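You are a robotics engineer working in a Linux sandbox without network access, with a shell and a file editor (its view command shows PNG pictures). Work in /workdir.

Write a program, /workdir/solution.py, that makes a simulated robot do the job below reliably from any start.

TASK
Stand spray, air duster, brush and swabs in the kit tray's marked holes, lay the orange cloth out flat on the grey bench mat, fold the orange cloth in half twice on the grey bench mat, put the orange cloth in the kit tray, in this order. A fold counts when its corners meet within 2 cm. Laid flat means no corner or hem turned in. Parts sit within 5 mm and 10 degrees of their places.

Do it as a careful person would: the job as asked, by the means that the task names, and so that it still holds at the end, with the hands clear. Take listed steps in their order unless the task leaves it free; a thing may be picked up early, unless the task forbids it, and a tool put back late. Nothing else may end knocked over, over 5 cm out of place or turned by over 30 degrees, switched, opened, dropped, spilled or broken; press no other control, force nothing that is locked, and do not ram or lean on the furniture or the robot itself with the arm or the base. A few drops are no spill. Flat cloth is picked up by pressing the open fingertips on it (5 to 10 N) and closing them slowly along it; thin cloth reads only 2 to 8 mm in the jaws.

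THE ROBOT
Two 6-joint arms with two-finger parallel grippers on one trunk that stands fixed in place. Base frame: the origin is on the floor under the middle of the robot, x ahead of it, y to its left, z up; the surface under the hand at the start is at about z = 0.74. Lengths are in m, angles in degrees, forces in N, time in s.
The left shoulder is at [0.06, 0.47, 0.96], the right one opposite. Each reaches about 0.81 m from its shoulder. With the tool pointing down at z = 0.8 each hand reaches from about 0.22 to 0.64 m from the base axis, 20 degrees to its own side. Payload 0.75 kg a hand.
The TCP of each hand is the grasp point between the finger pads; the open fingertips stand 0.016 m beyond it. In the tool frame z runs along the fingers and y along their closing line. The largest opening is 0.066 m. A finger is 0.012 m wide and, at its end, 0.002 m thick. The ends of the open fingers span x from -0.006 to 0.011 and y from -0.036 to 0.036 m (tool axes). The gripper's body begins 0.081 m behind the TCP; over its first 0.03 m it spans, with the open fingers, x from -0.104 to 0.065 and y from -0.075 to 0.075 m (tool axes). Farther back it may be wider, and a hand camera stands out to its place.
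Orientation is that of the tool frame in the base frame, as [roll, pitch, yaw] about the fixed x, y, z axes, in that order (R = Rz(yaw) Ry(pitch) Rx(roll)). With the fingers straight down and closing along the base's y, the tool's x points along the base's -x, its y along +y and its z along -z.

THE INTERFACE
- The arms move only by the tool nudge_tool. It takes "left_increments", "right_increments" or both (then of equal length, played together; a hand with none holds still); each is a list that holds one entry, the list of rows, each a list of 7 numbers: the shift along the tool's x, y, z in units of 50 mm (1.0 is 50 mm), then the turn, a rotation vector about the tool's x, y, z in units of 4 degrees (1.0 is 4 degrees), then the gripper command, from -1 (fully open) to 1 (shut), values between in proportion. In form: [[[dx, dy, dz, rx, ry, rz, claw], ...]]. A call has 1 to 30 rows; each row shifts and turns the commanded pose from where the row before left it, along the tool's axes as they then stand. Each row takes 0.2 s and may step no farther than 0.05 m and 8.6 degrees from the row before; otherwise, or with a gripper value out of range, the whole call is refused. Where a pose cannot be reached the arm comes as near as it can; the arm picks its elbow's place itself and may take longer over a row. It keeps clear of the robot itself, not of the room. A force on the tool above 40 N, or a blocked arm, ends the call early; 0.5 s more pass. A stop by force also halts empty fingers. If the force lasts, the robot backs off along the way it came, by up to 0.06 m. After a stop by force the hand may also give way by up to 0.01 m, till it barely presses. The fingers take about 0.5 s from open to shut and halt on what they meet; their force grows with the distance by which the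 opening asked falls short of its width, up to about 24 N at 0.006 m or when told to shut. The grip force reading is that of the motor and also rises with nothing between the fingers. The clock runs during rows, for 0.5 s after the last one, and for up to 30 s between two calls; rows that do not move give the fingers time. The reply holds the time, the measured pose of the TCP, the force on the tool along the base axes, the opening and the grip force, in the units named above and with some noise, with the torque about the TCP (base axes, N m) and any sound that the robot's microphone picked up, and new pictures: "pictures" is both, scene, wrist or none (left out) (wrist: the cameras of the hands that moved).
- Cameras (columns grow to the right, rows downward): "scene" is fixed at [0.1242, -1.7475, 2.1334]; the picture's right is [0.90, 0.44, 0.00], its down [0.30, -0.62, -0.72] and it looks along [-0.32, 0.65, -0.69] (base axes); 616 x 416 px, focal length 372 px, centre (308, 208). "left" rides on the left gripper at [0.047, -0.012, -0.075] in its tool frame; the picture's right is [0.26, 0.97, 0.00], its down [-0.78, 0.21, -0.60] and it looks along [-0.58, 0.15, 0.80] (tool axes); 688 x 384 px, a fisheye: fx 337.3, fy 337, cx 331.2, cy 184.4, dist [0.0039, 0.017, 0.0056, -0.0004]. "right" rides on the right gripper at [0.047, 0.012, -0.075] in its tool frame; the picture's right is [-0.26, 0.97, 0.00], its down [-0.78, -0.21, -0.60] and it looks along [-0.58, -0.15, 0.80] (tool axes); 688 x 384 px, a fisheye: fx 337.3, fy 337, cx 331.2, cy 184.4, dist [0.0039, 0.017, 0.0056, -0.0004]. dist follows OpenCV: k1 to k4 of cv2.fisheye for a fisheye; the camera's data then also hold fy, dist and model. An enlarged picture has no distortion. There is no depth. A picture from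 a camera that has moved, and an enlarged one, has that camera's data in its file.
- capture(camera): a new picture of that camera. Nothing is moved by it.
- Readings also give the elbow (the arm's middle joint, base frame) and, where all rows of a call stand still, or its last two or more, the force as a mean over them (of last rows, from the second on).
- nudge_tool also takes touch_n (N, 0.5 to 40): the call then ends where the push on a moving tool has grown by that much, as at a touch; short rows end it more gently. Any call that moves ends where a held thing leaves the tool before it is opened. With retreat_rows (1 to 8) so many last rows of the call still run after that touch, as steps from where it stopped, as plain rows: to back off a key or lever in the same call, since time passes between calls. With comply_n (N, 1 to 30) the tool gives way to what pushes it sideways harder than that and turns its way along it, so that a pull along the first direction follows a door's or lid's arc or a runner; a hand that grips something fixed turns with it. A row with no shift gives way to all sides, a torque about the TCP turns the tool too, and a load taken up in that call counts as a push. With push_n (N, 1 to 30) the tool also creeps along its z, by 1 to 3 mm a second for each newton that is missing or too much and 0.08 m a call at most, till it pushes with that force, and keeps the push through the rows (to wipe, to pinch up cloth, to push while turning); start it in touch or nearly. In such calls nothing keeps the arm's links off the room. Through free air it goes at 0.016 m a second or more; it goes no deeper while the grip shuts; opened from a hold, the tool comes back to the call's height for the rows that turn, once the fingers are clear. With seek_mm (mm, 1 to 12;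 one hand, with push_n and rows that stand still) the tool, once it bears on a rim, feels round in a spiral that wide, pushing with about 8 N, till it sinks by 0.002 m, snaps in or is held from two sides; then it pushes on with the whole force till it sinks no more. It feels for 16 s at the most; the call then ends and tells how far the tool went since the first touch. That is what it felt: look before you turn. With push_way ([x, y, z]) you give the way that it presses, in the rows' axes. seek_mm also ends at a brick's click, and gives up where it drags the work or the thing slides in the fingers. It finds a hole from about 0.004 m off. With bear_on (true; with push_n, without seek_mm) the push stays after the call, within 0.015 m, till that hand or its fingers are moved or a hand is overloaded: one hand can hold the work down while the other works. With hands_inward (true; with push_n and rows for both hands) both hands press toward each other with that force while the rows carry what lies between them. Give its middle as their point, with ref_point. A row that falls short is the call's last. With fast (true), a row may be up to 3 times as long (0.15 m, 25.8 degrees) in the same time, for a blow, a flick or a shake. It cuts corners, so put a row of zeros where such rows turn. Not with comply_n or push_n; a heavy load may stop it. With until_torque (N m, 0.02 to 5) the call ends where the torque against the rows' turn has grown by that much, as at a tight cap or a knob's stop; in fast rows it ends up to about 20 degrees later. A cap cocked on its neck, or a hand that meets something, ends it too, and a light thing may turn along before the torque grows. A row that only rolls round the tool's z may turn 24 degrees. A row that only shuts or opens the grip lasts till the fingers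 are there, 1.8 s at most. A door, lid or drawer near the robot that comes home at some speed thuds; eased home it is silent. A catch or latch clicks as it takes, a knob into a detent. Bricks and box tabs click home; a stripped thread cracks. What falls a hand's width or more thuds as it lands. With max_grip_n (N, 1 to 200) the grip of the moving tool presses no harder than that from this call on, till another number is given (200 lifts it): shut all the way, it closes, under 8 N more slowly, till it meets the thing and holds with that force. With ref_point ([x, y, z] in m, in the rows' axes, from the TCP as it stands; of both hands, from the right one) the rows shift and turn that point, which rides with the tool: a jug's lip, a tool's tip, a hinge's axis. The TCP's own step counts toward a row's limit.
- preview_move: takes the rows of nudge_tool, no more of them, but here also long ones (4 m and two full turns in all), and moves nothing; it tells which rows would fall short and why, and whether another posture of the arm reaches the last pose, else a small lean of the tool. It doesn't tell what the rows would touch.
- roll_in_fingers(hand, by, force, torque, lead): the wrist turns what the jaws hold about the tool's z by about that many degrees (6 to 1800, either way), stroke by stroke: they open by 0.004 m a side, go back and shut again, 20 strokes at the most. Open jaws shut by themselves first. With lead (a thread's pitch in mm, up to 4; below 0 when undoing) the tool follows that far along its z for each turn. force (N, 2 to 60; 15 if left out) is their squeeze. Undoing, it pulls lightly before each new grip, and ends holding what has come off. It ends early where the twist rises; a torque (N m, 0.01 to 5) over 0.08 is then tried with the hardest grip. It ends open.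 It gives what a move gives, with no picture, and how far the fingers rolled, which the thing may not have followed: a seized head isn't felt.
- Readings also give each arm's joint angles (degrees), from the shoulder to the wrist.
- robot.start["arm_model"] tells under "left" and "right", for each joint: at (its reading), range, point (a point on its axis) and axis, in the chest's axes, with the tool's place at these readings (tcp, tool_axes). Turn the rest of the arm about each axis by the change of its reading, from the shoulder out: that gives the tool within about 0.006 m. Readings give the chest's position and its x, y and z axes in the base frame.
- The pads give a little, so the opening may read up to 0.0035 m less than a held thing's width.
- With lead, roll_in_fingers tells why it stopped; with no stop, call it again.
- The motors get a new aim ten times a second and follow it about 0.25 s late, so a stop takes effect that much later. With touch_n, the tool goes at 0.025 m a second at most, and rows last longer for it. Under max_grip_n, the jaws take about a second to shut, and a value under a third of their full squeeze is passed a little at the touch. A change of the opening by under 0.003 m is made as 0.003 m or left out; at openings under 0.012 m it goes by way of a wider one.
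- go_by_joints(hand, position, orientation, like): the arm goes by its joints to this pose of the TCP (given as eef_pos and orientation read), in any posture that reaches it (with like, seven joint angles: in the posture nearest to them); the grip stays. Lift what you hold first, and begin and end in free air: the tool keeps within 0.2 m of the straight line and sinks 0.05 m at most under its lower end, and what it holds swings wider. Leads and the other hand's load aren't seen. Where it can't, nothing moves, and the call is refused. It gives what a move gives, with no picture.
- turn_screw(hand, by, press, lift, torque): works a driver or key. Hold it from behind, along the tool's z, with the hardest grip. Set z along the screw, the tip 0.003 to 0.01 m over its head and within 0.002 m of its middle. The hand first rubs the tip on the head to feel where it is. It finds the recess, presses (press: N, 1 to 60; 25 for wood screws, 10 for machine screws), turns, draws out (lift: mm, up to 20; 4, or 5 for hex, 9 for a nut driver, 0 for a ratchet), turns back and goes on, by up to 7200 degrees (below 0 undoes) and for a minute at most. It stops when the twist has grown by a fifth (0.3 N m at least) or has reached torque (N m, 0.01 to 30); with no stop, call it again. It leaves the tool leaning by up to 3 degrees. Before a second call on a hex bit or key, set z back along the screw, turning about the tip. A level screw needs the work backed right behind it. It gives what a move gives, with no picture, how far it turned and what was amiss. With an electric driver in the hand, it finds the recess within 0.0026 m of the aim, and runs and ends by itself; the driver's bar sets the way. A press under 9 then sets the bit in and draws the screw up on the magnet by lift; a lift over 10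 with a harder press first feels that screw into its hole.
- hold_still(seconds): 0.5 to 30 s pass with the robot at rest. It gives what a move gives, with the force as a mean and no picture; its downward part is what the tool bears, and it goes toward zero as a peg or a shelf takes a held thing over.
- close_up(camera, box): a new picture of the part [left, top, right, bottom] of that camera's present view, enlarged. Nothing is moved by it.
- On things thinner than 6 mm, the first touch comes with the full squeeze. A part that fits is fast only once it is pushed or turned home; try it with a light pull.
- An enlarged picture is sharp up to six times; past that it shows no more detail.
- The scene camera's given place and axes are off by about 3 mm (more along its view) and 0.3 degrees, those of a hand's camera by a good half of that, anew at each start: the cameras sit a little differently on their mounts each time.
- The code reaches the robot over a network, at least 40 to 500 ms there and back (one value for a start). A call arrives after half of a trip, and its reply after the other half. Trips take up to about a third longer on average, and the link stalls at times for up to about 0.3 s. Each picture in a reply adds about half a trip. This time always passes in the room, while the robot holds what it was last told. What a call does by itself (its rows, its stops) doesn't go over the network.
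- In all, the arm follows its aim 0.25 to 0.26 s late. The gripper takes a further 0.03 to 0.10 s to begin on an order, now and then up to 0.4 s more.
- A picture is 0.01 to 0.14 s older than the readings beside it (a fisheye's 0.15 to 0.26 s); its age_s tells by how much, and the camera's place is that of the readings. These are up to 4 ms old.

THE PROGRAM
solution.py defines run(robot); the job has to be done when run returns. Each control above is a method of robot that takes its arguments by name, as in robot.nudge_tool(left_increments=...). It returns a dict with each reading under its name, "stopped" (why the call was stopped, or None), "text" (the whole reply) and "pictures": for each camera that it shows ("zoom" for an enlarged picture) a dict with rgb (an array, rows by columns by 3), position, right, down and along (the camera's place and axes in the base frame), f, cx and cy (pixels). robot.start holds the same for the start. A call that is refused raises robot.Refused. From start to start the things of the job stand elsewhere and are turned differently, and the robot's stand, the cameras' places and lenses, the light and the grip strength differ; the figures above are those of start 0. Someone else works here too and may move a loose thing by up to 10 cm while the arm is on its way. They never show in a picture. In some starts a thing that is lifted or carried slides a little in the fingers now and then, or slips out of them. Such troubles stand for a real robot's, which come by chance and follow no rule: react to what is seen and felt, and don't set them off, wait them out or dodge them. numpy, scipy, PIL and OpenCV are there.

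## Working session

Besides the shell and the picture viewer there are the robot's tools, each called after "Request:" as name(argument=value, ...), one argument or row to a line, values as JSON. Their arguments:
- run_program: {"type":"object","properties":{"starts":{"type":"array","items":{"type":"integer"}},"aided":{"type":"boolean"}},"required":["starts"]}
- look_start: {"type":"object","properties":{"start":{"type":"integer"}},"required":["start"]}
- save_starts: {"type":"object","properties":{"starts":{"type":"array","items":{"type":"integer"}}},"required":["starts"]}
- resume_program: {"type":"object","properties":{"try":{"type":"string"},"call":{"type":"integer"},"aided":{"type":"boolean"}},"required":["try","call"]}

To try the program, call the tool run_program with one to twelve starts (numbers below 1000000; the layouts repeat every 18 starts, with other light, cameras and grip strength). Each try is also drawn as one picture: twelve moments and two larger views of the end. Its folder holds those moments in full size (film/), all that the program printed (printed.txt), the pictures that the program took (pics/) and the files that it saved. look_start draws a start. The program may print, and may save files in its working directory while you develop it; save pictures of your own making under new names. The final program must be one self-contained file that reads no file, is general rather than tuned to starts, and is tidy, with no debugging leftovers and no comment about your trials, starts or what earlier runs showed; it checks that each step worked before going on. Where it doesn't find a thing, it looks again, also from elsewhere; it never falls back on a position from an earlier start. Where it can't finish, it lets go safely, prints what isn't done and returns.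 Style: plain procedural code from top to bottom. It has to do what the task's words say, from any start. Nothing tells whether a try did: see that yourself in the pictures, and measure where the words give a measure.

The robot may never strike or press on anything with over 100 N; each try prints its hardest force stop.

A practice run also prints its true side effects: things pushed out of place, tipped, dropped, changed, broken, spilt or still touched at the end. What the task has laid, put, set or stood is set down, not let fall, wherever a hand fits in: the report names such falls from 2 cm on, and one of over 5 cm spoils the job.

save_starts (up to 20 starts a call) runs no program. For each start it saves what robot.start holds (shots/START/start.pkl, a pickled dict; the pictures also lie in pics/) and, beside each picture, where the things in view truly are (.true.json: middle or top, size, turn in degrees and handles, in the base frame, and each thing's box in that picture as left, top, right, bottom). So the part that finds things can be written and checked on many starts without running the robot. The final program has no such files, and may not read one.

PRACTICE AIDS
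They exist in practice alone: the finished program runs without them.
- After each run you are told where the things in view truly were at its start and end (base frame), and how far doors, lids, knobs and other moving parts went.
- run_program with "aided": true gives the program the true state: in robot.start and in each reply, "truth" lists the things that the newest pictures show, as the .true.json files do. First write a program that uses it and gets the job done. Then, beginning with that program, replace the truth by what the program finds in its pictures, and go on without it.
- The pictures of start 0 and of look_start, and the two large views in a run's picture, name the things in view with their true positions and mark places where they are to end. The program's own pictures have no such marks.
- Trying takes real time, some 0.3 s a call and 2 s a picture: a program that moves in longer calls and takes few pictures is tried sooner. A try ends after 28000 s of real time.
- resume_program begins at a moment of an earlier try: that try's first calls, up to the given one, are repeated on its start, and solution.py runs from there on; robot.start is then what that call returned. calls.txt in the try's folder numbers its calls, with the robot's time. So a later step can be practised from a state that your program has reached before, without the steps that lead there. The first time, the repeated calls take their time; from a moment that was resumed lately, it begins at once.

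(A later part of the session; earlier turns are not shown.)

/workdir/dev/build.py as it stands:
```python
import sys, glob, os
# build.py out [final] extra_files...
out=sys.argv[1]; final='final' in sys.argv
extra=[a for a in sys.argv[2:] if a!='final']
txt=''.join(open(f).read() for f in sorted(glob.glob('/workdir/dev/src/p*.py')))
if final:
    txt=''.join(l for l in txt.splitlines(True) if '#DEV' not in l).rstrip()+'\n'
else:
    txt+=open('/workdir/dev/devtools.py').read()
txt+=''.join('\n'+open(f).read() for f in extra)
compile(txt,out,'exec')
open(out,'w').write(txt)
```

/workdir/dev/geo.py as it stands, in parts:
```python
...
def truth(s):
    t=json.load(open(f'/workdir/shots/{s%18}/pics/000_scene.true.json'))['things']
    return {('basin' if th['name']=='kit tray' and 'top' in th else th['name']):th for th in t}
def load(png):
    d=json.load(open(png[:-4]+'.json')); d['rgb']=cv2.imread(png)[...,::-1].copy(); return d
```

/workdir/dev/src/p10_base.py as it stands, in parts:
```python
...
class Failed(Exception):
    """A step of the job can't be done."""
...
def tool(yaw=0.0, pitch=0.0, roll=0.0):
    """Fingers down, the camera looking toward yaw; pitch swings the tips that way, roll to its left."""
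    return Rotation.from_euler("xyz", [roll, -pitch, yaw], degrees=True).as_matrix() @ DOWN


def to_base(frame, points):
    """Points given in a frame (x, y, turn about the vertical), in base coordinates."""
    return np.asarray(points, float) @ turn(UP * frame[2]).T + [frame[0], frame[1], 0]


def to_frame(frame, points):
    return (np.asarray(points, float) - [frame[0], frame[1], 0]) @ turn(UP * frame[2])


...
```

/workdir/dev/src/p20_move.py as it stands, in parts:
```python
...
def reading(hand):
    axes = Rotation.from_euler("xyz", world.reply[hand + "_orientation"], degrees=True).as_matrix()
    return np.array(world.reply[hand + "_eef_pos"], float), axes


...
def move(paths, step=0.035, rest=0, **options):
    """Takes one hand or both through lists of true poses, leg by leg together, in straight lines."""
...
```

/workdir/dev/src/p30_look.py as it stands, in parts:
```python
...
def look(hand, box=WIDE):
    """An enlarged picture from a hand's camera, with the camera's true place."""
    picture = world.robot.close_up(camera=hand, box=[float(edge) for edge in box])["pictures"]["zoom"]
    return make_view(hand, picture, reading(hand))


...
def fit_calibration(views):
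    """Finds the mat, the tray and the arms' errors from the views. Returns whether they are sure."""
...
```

View /workdir/start0/pics/000_scene.png

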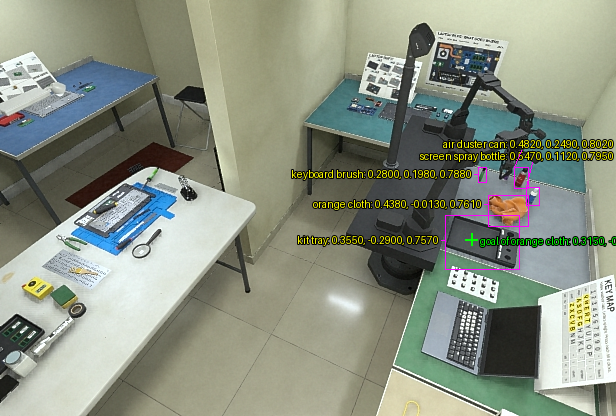

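```bash
cd /workdir && cat dev/base0.py dev/geo.py dev/mont.py; cat solution.py | tail -50; cat runs/005_start10/log.txt | head -50; cat shots/13/*scene*.true.json 2>/dev/null | head -c 3000; ls shots/13 shots/13/pics
```

```text
import time, os, pickle
import numpy as np
from scipy.spatial.transform import Rotation as Rot
DOWN = np.diag([-1., 1., -1.])
CMD = {}
CLAW = {'left': -1., 'right': -1.}
LOG = []
def pose(r, h):
    return np.array(r[h+'_eef_pos'], float), Rot.from_euler('xyz', r[h+'_orientation'], degrees=True).as_matrix()
def rz(a): return Rot.from_euler('z', a, degrees=True).as_matrix()
def ry(a): return Rot.from_euler('y', a, degrees=True).as_matrix()
def rx(a): return Rot.from_euler('x', a, degrees=True).as_matrix()
def nrows(p0, R0, p1, R1, step, turn):
    rv = Rot.from_matrix(R0.T @ R1).as_rotvec()
    return int(max(1, np.ceil(np.linalg.norm(p1-p0)/step), np.ceil(np.degrees(np.linalg.norm(rv))/turn)))
def rows_to(p0, R0, p1, R1, claw, n):
    rv = Rot.from_matrix(R0.T @ R1).as_rotvec()
    rows = []
    for i in range(n):
        R = R0 @ Rot.from_rotvec(rv*i/n).as_matrix()
        rows.append([*(R.T@(p1-p0)/n/0.05), *(np.degrees(rv)/n/4), claw])
    return [[float(v) for v in r] for r in rows]
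def init(robot):
    for h in ('left', 'right'):
        CMD[h] = pose(robot.start, h)
def go(robot, step=0.04, turn=7.0, rest=1, kw={}, **t):
    n = max(nrows(*CMD[h], np.array(v[0], float), v[1], step, turn) for h, v in t.items())
    rows = {h: rows_to(*CMD[h], np.array(v[0], float), v[1], CLAW[h], n) + [[0,0,0,0,0,0,CLAW[h]]]*rest for h, v in t.items()}
    for i in range(0, n+rest, 30):
        r = robot.nudge_tool(**{h+'_increments': [v[i:i+30]] for h, v in rows.items()}, **kw)
        if r['stopped']:
            print('STOP', r['stopped'], '|', r['text'][:200].replace('\n', ' '))
            break
    for h, v in t.items():
        CMD[h] = (np.array(v[0], float), v[1]) if not r['stopped'] else pose(r, h)
    return r
def slim(r):
    return {k: v for k, v in r.items() if k not in ('pictures',)}
def cloth(r):
    for t in r.get('truth', []):
        if t['name'] == 'orange cloth':
            return t
def reach(h, p, R):
    S = np.array([0.06, 0.47 if h == 'left' else -0.47, 0.96])
    return np.linalg.norm(np.array(p) - 0.1997*R[:, 2] - S)
LOGF = open('log.txt', 'w')
def log(*a):
    print(*[np.round(x, 3).tolist() if isinstance(x, np.ndarray) else x for x in a], file=LOGF, flush=True)
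def film(robot, c=(0.4, 0.0, 0.88), half=0.25, tag=''):
    s = robot.start['pictures'].get('scene') or film.s
    d = np.array(c) - s['position']; z = d @ s['along']
    u, v = s['cx'] + s['f']*(d@s['right'])/z, s['cy'] + s['f']*(d@s['down'])/z
    w = s['f']*half/z
    r = robot.close_up(camera='scene', box=[float(max(0, u-w*1.48)), float(max(0, v-w)), float(min(616, u+w*1.48)), float(min(416, v+w))])
    t = cloth(r)
    if t: log(tag, 'cloth', t['own_corners'], t['lies_open'], t['top_z'])
    return r
def grip(robot, h, w, n=4, **kw):
    c0, c1 = CLAW[h], 1 - 2*w/0.066
    CLAW[h] = c1
    r = robot.nudge_tool(**{h+'_increments': [[[0,0,0,0,0,0,float(c)] for c in np.linspace(c0, c1, n+1)[1:]] + [[0,0,0,0,0,0,float(c1)]]*2]}, **kw)
    log('grip', h, w, r[h+'_width'], r[h+'_grip_force'], pose(r, h)[0], r.get(h+'_mean force'), r['stopped'])
    return r
import numpy as np, cv2, pickle, json
from scipy.spatial.transform import Rotation as Rot
class Cam:
    def __init__(s, d):
        s.p=np.array(d['position'],float); R=np.array([d['right'],d['down'],d['along']],float).T
        u,_,vt=np.linalg.svd(R); s.R=u@vt
        s.f,s.cx,s.cy=d['f'],d['cx'],d['cy']; s.rgb=d.get('rgb')
    def proj(s,P):
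        q=(np.asarray(P,float)-s.p)@s.R
        z=np.maximum(q[...,2],1e-4)
        return np.stack([s.f*q[...,0]/z+s.cx-0.5, s.f*q[...,1]/z+s.cy-0.5],-1)
    def depth(s,P): return ((np.asarray(P,float)-s.p)@s.R)[...,2]
    def ray(s,uv):
        uv=np.asarray(uv,float)
        d=np.stack([(uv[...,0]+0.5-s.cx)/s.f,(uv[...,1]+0.5-s.cy)/s.f,np.ones(uv.shape[:-1])],-1)
        return d@s.R.T
    def on(s,uv,z):
        d=s.ray(uv); return s.p+d*((z-s.p[2])/d[...,2])[...,None]
def line(a,b,n=60): return np.linspace(np.array(a,float),np.array(b,float),n)
def rect(c,sx,sy,z,n=60):
    k=[(-1,-1),(1,-1),(1,1),(-1,1),(-1,-1)]
    return np.vstack([line([c[0]+a[0]*sx/2,c[1]+a[1]*sy/2,z],[c[0]+b[0]*sx/2,c[1]+b[1]*sy/2,z],n) for a,b in zip(k,k[1:])])
def dots(im,cam,P,col=(0,0,255),r=1):
    uv=cam.proj(P); ok=cam.depth(P)>0.02
    for u in uv[ok]:
        if abs(u).max()<5000: cv2.circle(im,(int(round(u[0]*16)),int(round(u[1]*16))),r*16,col,-1,cv2.LINE_AA,4)
def ortho(cam,x0,x1,y0,y1,z,res):
    xs=np.arange(x1,x0,-res); ys=np.arange(y1,y0,-res)
    P=np.stack(np.broadcast_arrays(xs[:,None],ys[None,:],z),-1)
    uv=cam.proj(P).astype(np.float32)
    return cv2.remap(cam.rgb,uv[...,0],uv[...,1],cv2.INTER_CUBIC)
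def truth(s):
    t=json.load(open(f'/workdir/shots/{s%18}/pics/000_scene.true.json'))['things']
    return {('basin' if th['name']=='kit tray' and 'top' in th else th['name']):th for th in t}
def load(png):
    d=json.load(open(png[:-4]+'.json')); d['rgb']=cv2.imread(png)[...,::-1].copy(); return d
import sys, cv2, numpy as np, os
def mont(files, out, cols=3, h=None, label=True):
    ims=[]
    for f in files:
        im=cv2.imread(f) if isinstance(f,str) else f
        if h: im=cv2.resize(im,(int(im.shape[1]*h/im.shape[0]),h),interpolation=cv2.INTER_AREA if h<im.shape[0] else cv2.INTER_CUBIC)
        if label and isinstance(f,str): cv2.putText(im,os.path.basename(f)[:-4],(4,16),0,0.55,(0,0,255),2)
        ims.append(im)
    H=max(i.shape[0] for i in ims);W=max(i.shape[1] for i in ims)
    rows=(len(ims)+cols-1)//cols
    M=np.zeros((rows*H,cols*W,3),np.uint8)
    for k,i in enumerate(ims):
        M[k//cols*H:k//cols*H+i.shape[0],k%cols*W:k%cols*W+i.shape[1]]=i
    cv2.imwrite(out,M)
if __name__=='__main__':
    mont(sys.argv[4:],sys.argv[1],int(sys.argv[2]),int(sys.argv[3]) or None)
    s = robot.start['pictures'].get('scene') or film.s
    d = np.array(c) - s['position']; z = d @ s['along']
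    u, v = s['cx'] + s['f']*(d@s['right'])/z, s['cy'] + s['f']*(d@s['down'])/z
    w = s['f']*half/z
    r = robot.close_up(camera='scene', box=[float(max(0, u-w*1.48)), float(max(0, v-w)), float(min(616, u+w*1.48)), float(min(416, v+w))])
    t = cloth(r)
    if t: log(tag, 'cloth', t['own_corners'], t['lies_open'], t['top_z'])
    return r
def grip(robot, h, w, n=4, **kw):
    c0, c1 = CLAW[h], 1 - 2*w/0.066
    CLAW[h] = c1
    r = robot.nudge_tool(**{h+'_increments': [[[0,0,0,0,0,0,float(c)] for c in np.linspace(c0, c1, n+1)[1:]] + [[0,0,0,0,0,0,float(c1)]]*2]}, **kw)
    log('grip', h, w, r[h+'_width'], r[h+'_grip_force'], pose(r, h)[0], r.get(h+'_mean force'), r['stopped'])
    return r
def run(robot):
    init(robot)
    c = np.array(cloth(robot.start)['own_corners']); mid = np.array(cloth(robot.start)['centre'])
    go(robot, left=([0.3, 0.3, 1.05], DOWN))
    p = c[2].copy(); d = mid - p; d[2] = 0; d /= np.linalg.norm(d); p += d*0.03
    yaw = np.degrees(np.arctan2(d[1], d[0])) - 90
    R = rz(yaw) @ DOWN
    log('yaw', yaw, p)
    r = go(robot, right=([p[0], p[1], 0.86], R), kw=dict(pictures='wrist'))
    grip(robot, 'right', 0.04)
    r = go(robot, right=([p[0], p[1], 0.78], R), rest=3, kw=dict(pictures='wrist'))
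    log(pose(r, 'right')[0], r['right_mean force'])
    for z in np.arange(0.775, 0.735, -0.005):
        r = go(robot, right=([p[0], p[1], z], R), rest=3)
        log(z, pose(r, 'right')[0], r['right_mean force'], r['right_moment'])
        if r['right_mean force'][2] > 7: break
    robot.capture(camera='right')
    film(robot, (p[0], p[1], 0.78), 0.1, 'pressed')
    grip(robot, 'right', 0.0, 10, pictures='wrist')
    film(robot, (p[0], p[1], 0.78), 0.1, 'closed')
    r = go(robot, right=([p[0], p[1], 0.82], R), step=0.02, kw=dict(pictures='wrist'))
    film(robot, (p[0], p[1], 0.80), 0.15, 'lift1')
    r = go(robot, right=([0.40, -0.03, 1.0], R), step=0.03, kw=dict(pictures='wrist'))
    film(robot, tag='lift2')
    r = go(robot, right=([0.36, -0.03, 1.2], rx(50) @ DOWN), step=0.03, rest=5, kw=dict(pictures='wrist'))
    log(pose(r, 'right')[0], r['right_mean force'], r['right_width'])
    film(robot, (0.38, 0, 1.0), 0.3, tag='lift3')
    r = go(robot, left=([0.36, 0.25, 1.0], rz(-90) @ ry(-50) @ DOWN), rest=2)
    log(pose(r, 'left')[0], r['left_joint angles'], r['text'][:300])
    robot.close_up(camera='left', box=[50, 0, 620, 100])
    film(robot, (0.38, 0, 1.0), 0.3, tag='lift3')
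    r = go(robot, left=([0.3, 0.35, 1.05], DOWN), rest=2)
    r = go(robot, right=([0.33, -0.03, 1.15], rx(45) @ DOWN), rest=0)
    r = go(robot, right=([0.55, -0.03, 0.80], rx(20) @ DOWN), step=0.03, rest=2)
    film(robot, tag='laid')
    robot.close_up(camera='left', box=[50, 0, 620, 100])
yaw 29.791960809364653 [0.455, -0.076, 0.743]
grip right 0.04 0.04 0.1 [0.455, -0.077, 0.862] [-3.46, -3.57, -0.07] None
[0.458, -0.074, 0.786] [0.52, 0.16, 0.66]
0.775 [0.458, -0.074, 0.782] [0.55, 0.58, 1.07] [-0.05, 0.04, 0.02]
0.77 [0.457, -0.074, 0.774] [-0.82, -0.91, 1.19] [-0.04, 0.03, 0.0]
0.765 [0.457, -0.074, 0.77] [-0.37, -0.68, 1.29] [-0.04, 0.07, -0.01]
0.76 [0.457, -0.074, 0.765] [-1.05, -0.94, 1.49] [-0.06, 0.04, 0.03]
0.755 [0.458, -0.074, 0.761] [-0.06, -0.24, 2.25] [-0.04, 0.05, -0.01]
0.75 [0.458, -0.073, 0.76] [-3.0, -3.2, 8.15] [0.03, 0.12, 0.05]
pressed cloth [[0.296, 0.049, 0.743], [0.389, 0.005, 0.742], [0.47, -0.102, 0.741], [0.463, 0.167, 0.743]] 0.35 0.797
grip right 0.0 0.0184 2.7 [0.458, -0.071, 0.759] [-1.34, -1.37, 7.49] stopped in row 5 (right hand): the held thing left the tool; the commanded pose is now the measured one
closed cloth [[0.296, 0.049, 0.743], [0.389, 0.005, 0.742], [0.464, -0.089, 0.741], [0.463, 0.167, 0.743]] 0.35 0.797
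lift1 cloth [[0.296, 0.049, 0.743], [0.389, 0.005, 0.742], [0.469, -0.098, 0.743], [0.463, 0.167, 0.743]] 0.35 0.797
lift2 cloth [[0.296, 0.049, 0.743], [0.389, 0.005, 0.742], [0.469, -0.098, 0.743], [0.463, 0.167, 0.743]] 0.35 0.797
[0.36, -0.031, 1.202] [3.82, 3.2, 2.38] 0.0
lift3 cloth [[0.296, 0.049, 0.743], [0.389, 0.005, 0.742], [0.469, -0.098, 0.743], [0.463, 0.167, 0.743]] 0.35 0.797
[0.358, 0.249, 0.997] [12.8, -3.8, 0.0, 121.1, 56.4, 63.8, -104.2] time_s: 31.4
left_eef_pos: [0.3575, 0.2491, 0.9973]
left_orientation: [-179.4, 50.0, 90.4]
left_wrist_force: [-2.7, 0.3, -0.1]
left_mean force: [-2.49, 0.22, -0.59]
left_moment: [0.05, -0.09, 0.05]
left_width: 0.066
left_grip_force: 0.1
left_joint angles: [12.8, -3.8, 0.0, 121.1, 56.4, 63.8, -104.2]
lift3 cloth [[0.296, 0.049, 0.743], [0.389, 0.005, 0.742], [0.469, -0.098, 0.743], [0.463, 0.167, 0.743]] 0.35 0.797
laid cloth [[0.296, 0.049, 0.743], [0.389, 0.005, 0.742], [0.469, -0.098, 0.743], [0.463, 0.167, 0.743]] 0.35 0.797
shots/13:
pics
start.pkl

shots/13/pics:
000_left.json
000_left.png
000_left.true.json
000_right.json
000_right.png
000_right.true.json
000_scene.json
000_scene.png
000_scene.true.json
```

```bash
cd /workdir && ls runs/004_start0 runs/005_start10; python3 - <<'E'
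import pickle, numpy as np
from scipy.spatial.transform import Rotation as R
D=pickle.load(open('runs/004_start0/cal.pkl','rb'))[1:]
for d in D:
    h=d[0]; o=R.from_euler('xyz',d[1][h+'_orientation'],degrees=True).as_matrix()@np.diag([-1,1,-1])
    e=R.from_matrix(o).as_euler('xyz',degrees=True)
    print(h,np.round(d[1][h+'_eef_pos'],2),'yaw %.0f pitch %.0f roll %.0f'%(e[2],-e[1],e[0]))
E
cat shots/13/pics/000_scene.true.json | head -c 3500
```

```text
runs/004_start0:
cal.pkl
calls.txt
film
film.png
pics
printed.txt
solution.py

runs/005_start10:
calls.txt
film
film.png
log.txt
pics
printed.txt
solution.py
right [ 0.44 -0.31  0.94] yaw 45 pitch 14 roll -3
right [ 0.38 -0.23  0.97] yaw -5 pitch 23 roll -4
right [0.34 0.03 1.04] yaw -22 pitch 6 roll 19
right [ 0.59 -0.2   1.01] yaw -23 pitch 21 roll 19
right [ 0.29 -0.1   0.99] yaw -44 pitch -2 roll 14
right [ 0.33 -0.24  1.03] yaw 28 pitch 20 roll 12
right [ 0.35 -0.16  1.05] yaw 46 pitch 22 roll -1
right [ 0.32 -0.16  0.98] yaw 23 pitch -2 roll -3
right [ 0.46 -0.25  1.03] yaw -13 pitch 7 roll -5
right [ 0.44 -0.23  0.97] yaw 27 pitch 4 roll -13
right [ 0.34 -0.04  0.96] yaw 34 pitch 10 roll 19
right [ 0.48 -0.18  0.99] yaw -19 pitch 9 roll 17
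right [ 0.35 -0.32  1.04] yaw -14 pitch -3 roll -4
right [ 0.52 -0.07  0.95] yaw 40 pitch 28 roll -8
right [ 0.4  -0.21  0.92] yaw -5 pitch 11 roll -1
right [ 0.31 -0.31  1.  ] yaw 27 pitch 3 roll 5
right [0.29 0.06 1.03] yaw 7 pitch 22 roll 18
right [ 0.33 -0.09  0.94] yaw 22 pitch 16 roll -15
right [0.29 0.06 0.95] yaw 4 pitch 8 roll 18
right [ 0.32 -0.02  0.93] yaw 10 pitch 16 roll -10
right [ 0.42 -0.18  0.94] yaw -11 pitch 28 roll -18
right [ 0.35 -0.05  0.99] yaw 38 pitch 14 roll -19
right [ 0.32 -0.04  0.98] yaw 38 pitch 9 roll -17
right [ 0.49 -0.18  0.94] yaw -47 pitch 26 roll 18
right [ 0.49 -0.3   0.97] yaw 25 pitch 26 roll -13
right [ 0.37 -0.12  1.01] yaw 0 pitch 9 roll 3
left [0.36 0.13 1.05] yaw -24 pitch 16 roll 13
left [0.35 0.22 0.96] yaw 41 pitch 4 roll -8
left [0.33 0.09 0.98] yaw 13 pitch 5 roll -18
left [0.33 0.06 0.99] yaw 13 pitch 11 roll 7
left [0.34 0.08 0.98] yaw 11 pitch 17 roll -15
left [0.43 0.16 0.98] yaw 48 pitch 10 roll -8
left [0.36 0.04 1.01] yaw -34 pitch 17 roll -3
left [0.43 0.23 1.02] yaw 6 pitch -14 roll -12
left [0.31 0.04 0.94] yaw 5 pitch 1 roll -14
left [0.34 0.29 0.94] yaw 25 pitch 14 roll -5
left [0.46 0.29 0.92] yaw -34 pitch -6 roll -5
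left [0.37 0.31 0.96] yaw 21 pitch -19 roll 11
left [0.34 0.12 1.04] yaw 43 pitch -14 roll -13
left [0.53 0.17 0.99] yaw -47 pitch 22 roll 10
left [0.31 0.   0.96] yaw 24 pitch 12 roll -16
left [0.33 0.05 1.01] yaw -6 pitch 0 roll 0
left [0.41 0.18 0.97] yaw 11 pitch -7 roll -14
left [0.39 0.3  1.07] yaw 49 pitch 28 roll 14
left [0.34 0.24 0.97] yaw 14 pitch 12 roll -11
left [0.42 0.27 0.98] yaw 1 pitch -16 roll -11
left [0.56 0.29 1.07] yaw 9 pitch 4 roll -19
left [0.32 0.1  1.06] yaw -7 pitch 30 roll -12
left [0.35 0.14 1.01] yaw -5 pitch 1 roll 12
left [0.35 0.09 0.94] yaw 1 pitch -9 roll 20
left [0.53 0.28 1.06] yaw -13 pitch 16 roll -16
left [0.42 0.24 0.95] yaw 35 pitch -6 roll -12
{"time_s": 0.0, "things": [{"name": "screen spray bottle", "centre": [0.257, 0.283, 0.795], "size": [0.031, 0.031, 0.11], "yaw": 1.0, "tilt": 0, "foot_top_z": [0.74, 0.85], "box": [297, 69, 301, 82]}, {"name": "air duster can", "centre": [0.619, 0.26, 0.802], "size": [0.038, 0.038, 0.124], "yaw": 100.0, "tilt": 0, "foot_top_z": [0.74, 0.864], "box": [329, 55, 334, 69]}, {"name": "keyboard brush", "centre": [0.357, 0.263, 0.788], "size": [0.019, 0.019, 0.097], "yaw": -66.0, "tilt": 0, "foot_top_z": [0.74, 0.837]}, {"name": "swab tube", "centre": [0.227, 0.191, 0.783], "size": [0.026, 0.026, 0.086], "yaw": 38.0, "tilt": 0, "foot_top_z": [0.74, 0.826]}, {"name": "orange cloth", "centre": [0.428, -0.023, 0.76], "corners": [[0.53, -0.057, 0.744], [0.482, 0.118, 0.743], [0.327, 0.003, 0.77], [0.493, -0.153, 0.778]], "top_z": 0.802, "own_corners": [[0.327, 0.003, 0.77], [0.427, -0.042, 0.743], [0.493, -0.153, 0.778], [0.482, 0.118, 0.743]], "lies_open": 0.35, "box": [323, 80, 350, 96]}, {"name": "grey bench mat", "top": [0.484, -0.048, 0.74], "size": [0.74, 0.676], "yaw": -90.0}, {"name": "kit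 tray", "top": [0.315, -0.29, 0.744], "size": [0.212, 0.22], "yaw": -90.0}, {"name": "kit tray", "centre": [0.355, -0.29, 0.757], "size": [0.222, 0.31, 0.034], "yaw": -90.0, "tilt": 0, "foot_top_z": [0.74, 0.774], "box": [329, 94, 370, 124]}, {"name": "key cap", "centre": [0.395, -0.527, 0.757], "size": [0.016, 0.016, 0.006], "yaw": -90.0, "tilt": 0, "foot_top_z": [0.754, 0.76]}, {"name": "key cap", "centre": [0.355, -0.527, 0.757], "size": [0.016, 0.016, 0.006], "yaw": -90.0, "tilt": 0, "foot_top_z": [0.754, 0.76]}, {"name": "key cap", "centre": [0.435, -0.527, 0.757], "size": [0.016, 0.016, 0.006], "yaw": -90.0, "tilt": 0, "foot_top_z": [0.754, 0.76]}, {"name": "key cap", "centre": [0.315, -0.527, 0.757], "size": [0.016, 0.016, 0.006], "yaw": -90.0, "tilt": 0, "foot_top_z": [0.754, 0.76]}, {"name": "key cap", "centre": [0.275, -0.527, 0.757], "size": [0.016, 0.016, 0.006], "yaw": 0.0, "tilt": 0, "foot_top_z": [0.754, 0.76]}]}
```

```bash
cd /workdir && df -h . | tail -1; ls runs/005_start10/pics; head -20 runs/005_start10/calls.txt; cat runs/005_start10/pics/*zoom.json | head -30
```

```text
/dev/vda        252G  1.8G   80G   3% /
000_left.json
000_left.png
000_right.json
000_right.png
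000_scene.json
000_scene.png
002_right.json
002_right.png
005_right.json
005_right.png
013_right.json
013_right.png
014_zoom.json
014_zoom.png
015_right.json
015_right.png
017_zoom.json
017_zoom.png
018_right.json
018_right.png
019_zoom.json
019_zoom.png
020_right.json
020_right.png
021_zoom.json
021_zoom.png
022_right.json
022_right.png
024_zoom.json
024_zoom.png
026_zoom.json
026_zoom.png
027_zoom.json
027_zoom.png
032_zoom.json
032_zoom.png
033_zoom.json
033_zoom.png
1 1.6 s nudge_tool
2 3.8 s nudge_tool
3 6.0 s nudge_tool
4 7.6 s nudge_tool
5 9.0 s nudge_tool
6 10.4 s nudge_tool
7 11.9 s nudge_tool
8 13.3 s nudge_tool
9 14.7 s nudge_tool
10 16.1 s nudge_tool
11 16.2 s capture
12 16.4 s close_up
13 19.2 s nudge_tool
14 19.3 s close_up
15 21.0 s nudge_tool
16 21.2 s close_up
17 23.6 s nudge_tool
18 23.7 s close_up
19 27.2 s nudge_tool
20 27.3 s close_up
{"position": [-0.0007, -1.8352, 2.0704], "right": [0.9271, 0.3748, 0.0], "down": [0.2516, -0.6223, -0.7412], "along": [-0.2778, 0.6872, -0.6712], "f": 4052.8, "cx": -1942.9, "cy": 256.8, "age_s": 0.086}{"position": [-0.0007, -1.8352, 2.0704], "right": [0.9271, 0.3748, 0.0], "down": [0.2516, -0.6223, -0.7412], "along": [-0.2778, 0.6872, -0.6712], "f": 4052.8, "cx": -1942.9, "cy": 256.8, "age_s": 0.118}{"position": [-0.0007, -1.8352, 2.0704], "right": [0.9271, 0.3748, 0.0], "down": [0.2516, -0.6223, -0.7412], "along": [-0.2778, 0.6872, -0.6712], "f": 2683.6, "cx": -1192.3, "cy": 261.4, "age_s": 0.072}{"position": [-0.0007, -1.8352, 2.0704], "right": [0.9271, 0.3748, 0.0], "down": [0.2516, -0.6223, -0.7412], "along": [-0.2778, 0.6872, -0.6712], "f": 1621.1, "cx": -573.2, "cy": 340.0, "age_s": 0.124}{"position": [-0.0007, -1.8352, 2.0704], "right": [0.9271, 0.3748, 0.0], "down": [0.2516, -0.6223, -0.7412], "along": [-0.2778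, 0.6872, -0.6712], "f": 1299.0, "cx": -413.5, "cy": 383.3, "age_s": 0.069}{"position": [0.3466, 0.3372, 1.0102], "right": [0.9654, 0.1636, -0.2033], "down": [0.2126, -0.0413, 0.9762], "along": [0.1512, -0.9857, -0.0747], "f": 273.2, "cx": 336.3, "cy": 491.1, "age_s": 0.212}{"position": [-0.0007, -1.8352, 2.0704], "right": [0.9271, 0.3748, 0.0], "down": [0.2516, -0.6223, -0.7412], "along": [-0.2778, 0.6872, -0.6712], "f": 1299.0, "cx": -413.5, "cy": 383.3, "age_s": 0.112}{"position": [-0.0007, -1.8352, 2.0704], "right": [0.9271, 0.3748, 0.0], "down": [0.2516, -0.6223, -0.7412], "along": [-0.2778, 0.6872, -0.6712], "f": 1621.1, "cx": -573.2, "cy": 340.0, "age_s": 0.06}{"position": [0.2538, 0.3383, 1.1236], "right": [-0.2542, 0.9671, -0.0033], "down": [0.7776, 0.2065, 0.5939], "along": [0.575, 0.1484, -0.8045], "f": 273.2, "cx": 336.3, "cy": 491.1, "age_s": 0.202}
```

```bash
cd /workdir && cat > dev/src/p35_survey.py <<'E'
# Poses of the left hand for the first look round (x, y, z, yaw, pitch, roll); the right one mirrors them.
SURVEY = [(0.33, 0.14, 1.06, 0, 15, 0), (0.31, 0.15, 0.98, -38, 0, -15), (0.36, 0.30, 1.05, -45, 20, 10),
          (0.50, 0.29, 0.98, -10, 10, -20), (0.45, 0.22, 1.02, 40, 22, 10), (0.34, 0.28, 0.97, 35, -10, -10),
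          (0.42, 0.20, 0.96, 5, -10, 16)]
SECOND_SURVEY = [(0.53, 0.24, 1.05, 15, 28, -10), (0.36, 0.36, 1.06, 25, 10, 15), (0.30, 0.22, 1.06, -20, -15, 0),
                 (0.42, 0.15, 1.0, -55, 10, -8)]


def mirrored(hand, x, y, z, yaw, pitch, roll):
    return np.array([x, y * SIDE[hand], z]), tool(yaw * SIDE[hand], pitch, roll * SIDE[hand])


def begin(robot):
    world.robot, world.reply = robot, robot.start
    world.error = {hand: np.zeros(17) for hand in HANDS}
    world.command = {hand: reading(hand) for hand in HANDS}
    world.jaws = {hand: OPEN for hand in HANDS}
    world.mat = world.tray = None
    world.filled = set()


def calibrate():
    """Looks round with both hands until the mat, the tray and the arms' errors are known."""
    views = []
    for poses in (SURVEY, SECOND_SURVEY):
        for place in poses:
            move({hand: [mirrored(hand, *place)] for hand in HANDS}, rest=1)
            views += [look(hand) for hand in HANDS]
        if fit_calibration(views):
            return views
        world.error = {hand: np.zeros(17) for hand in HANDS}
    raise Failed("the mat and the kit tray were not found")


E
cat > dev/devtools.py <<'E'

# ================================================================ DEV TOOLS
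import os, pickle, time
np.set_printoptions(suppress=True, linewidth=200, precision=4)
DEV = Bag(log=None, truth={}, calls=0, scene=None, looks=[], start=None)


def log(*items):
    if DEV.log is None:
        DEV.log = open('log.txt', 'w')
    now = getattr(world, 'reply', {}).get('time_s', 0)
    print('[%d %.0f]' % (DEV.calls, now), *[np.round(x, 4).tolist() if isinstance(x, np.ndarray) else round(float(x), 4) if isinstance(x, (float, np.floating)) else x for x in items], file=DEV.log, flush=True)


class Spy:
    def __init__(self, robot):
        self.inner, self.start, self.Refused = robot, robot.start, robot.Refused
        self.note(robot.start)
        DEV.start = int(os.getcwd().rsplit('start', 1)[1].split('_')[0]) if 'start' in os.getcwd() else -1
        DEV.scene = robot.start.get('pictures', {}).get('scene')
        if DEV.scene is None:
            DEV.scene = robot.capture(camera='scene')['pictures']['scene']

    def note(self, reply):
        for thing in reply.get('truth', []):
            DEV.truth['basin' if thing['name'] == 'kit tray' and 'top' in thing else thing['name']] = thing

    def __getattr__(self, name):
        def call(**kw):
            reply = getattr(self.inner, name)(**kw)
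            DEV.calls += 1
            self.note(reply)
            if reply.get('stopped'):
                log('STOP', reply['stopped'])
            if name == 'nudge_tool':
                extra = [l for l in reply['text'].split('\n') if not l.startswith(('left_', 'right_', 'time_s', 'chest', 'stopped', 'truth'))]
                if extra: log('TEXT', ' | '.join(extra)[:400])
            if name == 'close_up':
                picture = reply['pictures']['zoom']
                state = {k: getattr(world, k, None) for k in ('error', 'mat', 'tray', 'filled')}
                os.makedirs('looks', exist_ok=True)
                with open('looks/%04d_%s.pkl' % (DEV.calls, kw['camera']), 'wb') as f:
                    pickle.dump(dict(camera=kw['camera'], picture={k: v for k, v in picture.items() if k != 'rgb'},
                                     png=cv2.imencode('.png', np.asarray(picture['rgb'])[..., ::-1], [cv2.IMWRITE_PNG_COMPRESSION, 1])[1],
                                     reply={k: v for k, v in world.reply.items() if k not in ('pictures', 'text', 'truth')},
                                     state=state, truth=dict(DEV.truth), tag=getattr(DEV, 'tag', '')), f)
            return reply
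        return call


def mine(points):
    """True base-frame points in my calibrated frame."""
    centre = np.array(DEV.truth['grey bench mat']['top'][:2]) + [0.0019, 0.0008]
    return to_base(world.mat, np.asarray(points, float) - [*centre, 0])


def theirs(points):
    centre = np.array(DEV.truth['grey bench mat']['top'][:2]) + [0.0019, 0.0008]
    return to_frame(world.mat, points) + [*centre, 0]


def film(centre=(0.42, 0.0, 0.88), half=0.28, tag=''):
    s = DEV.scene
    d = np.array(centre) - s['position']; z = d @ s['along']
    u, v = s['cx'] + s['f'] * (d @ s['right']) / z, s['cy'] + s['f'] * (d @ s['down']) / z
    w = s['f'] * half / z
    DEV.tag = tag
    world.robot.close_up(camera='scene', box=[float(max(0, u - w * 1.48)), float(max(0, v - w)), float(min(616, u + w * 1.48)), float(min(416, v + w))])
    DEV.tag = ''
    t = DEV.truth.get('orange cloth')
    if t and 'grey bench mat' in DEV.truth and world.mat is not None:
        log(tag, 'cloth', np.round(mine(t['own_corners']), 3), t['lies_open'], t['top_z'])


def cached_calibration():
    name = '/workdir/dev/cache/%d.pkl' % DEV.start
    if os.path.exists(name):
        world.error, world.mat, world.tray = pickle.load(open(name, 'rb'))
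        return None
    views = calibrate()
    log('calibrated', world.debug, world.mat, world.tray)
    pickle.dump((world.error, world.mat, world.tray), open('cal.pkl', 'wb'))
    return views
E
cat > dev/e1.py <<'E'
def run(robot):
    begin(Spy(robot))
    try:
        cached_calibration()
    except Failed as e:
        print('FAILED', e, getattr(world, 'debug', None))
        return
    T = DEV.truth
    print(world.debug, 'mat', (world.mat[:2] - T['grey bench mat']['top'][:2]) * 1000, np.degrees(world.mat[2]), 'tray', (theirs([*world.tray[:2], 0])[:2] - T['kit tray']['centre'][:2]) * 1000, np.degrees(world.tray[2] - world.mat[2]))
    for h in HANDS:
        print(h, np.degrees(world.error[h][:6]).round(1), (world.error[h][6:9] * 1000).round(1))
E
mkdir -p dev/cache && python3 dev/build.py solution.py dev/e1.py
```

```text
(no output)
```

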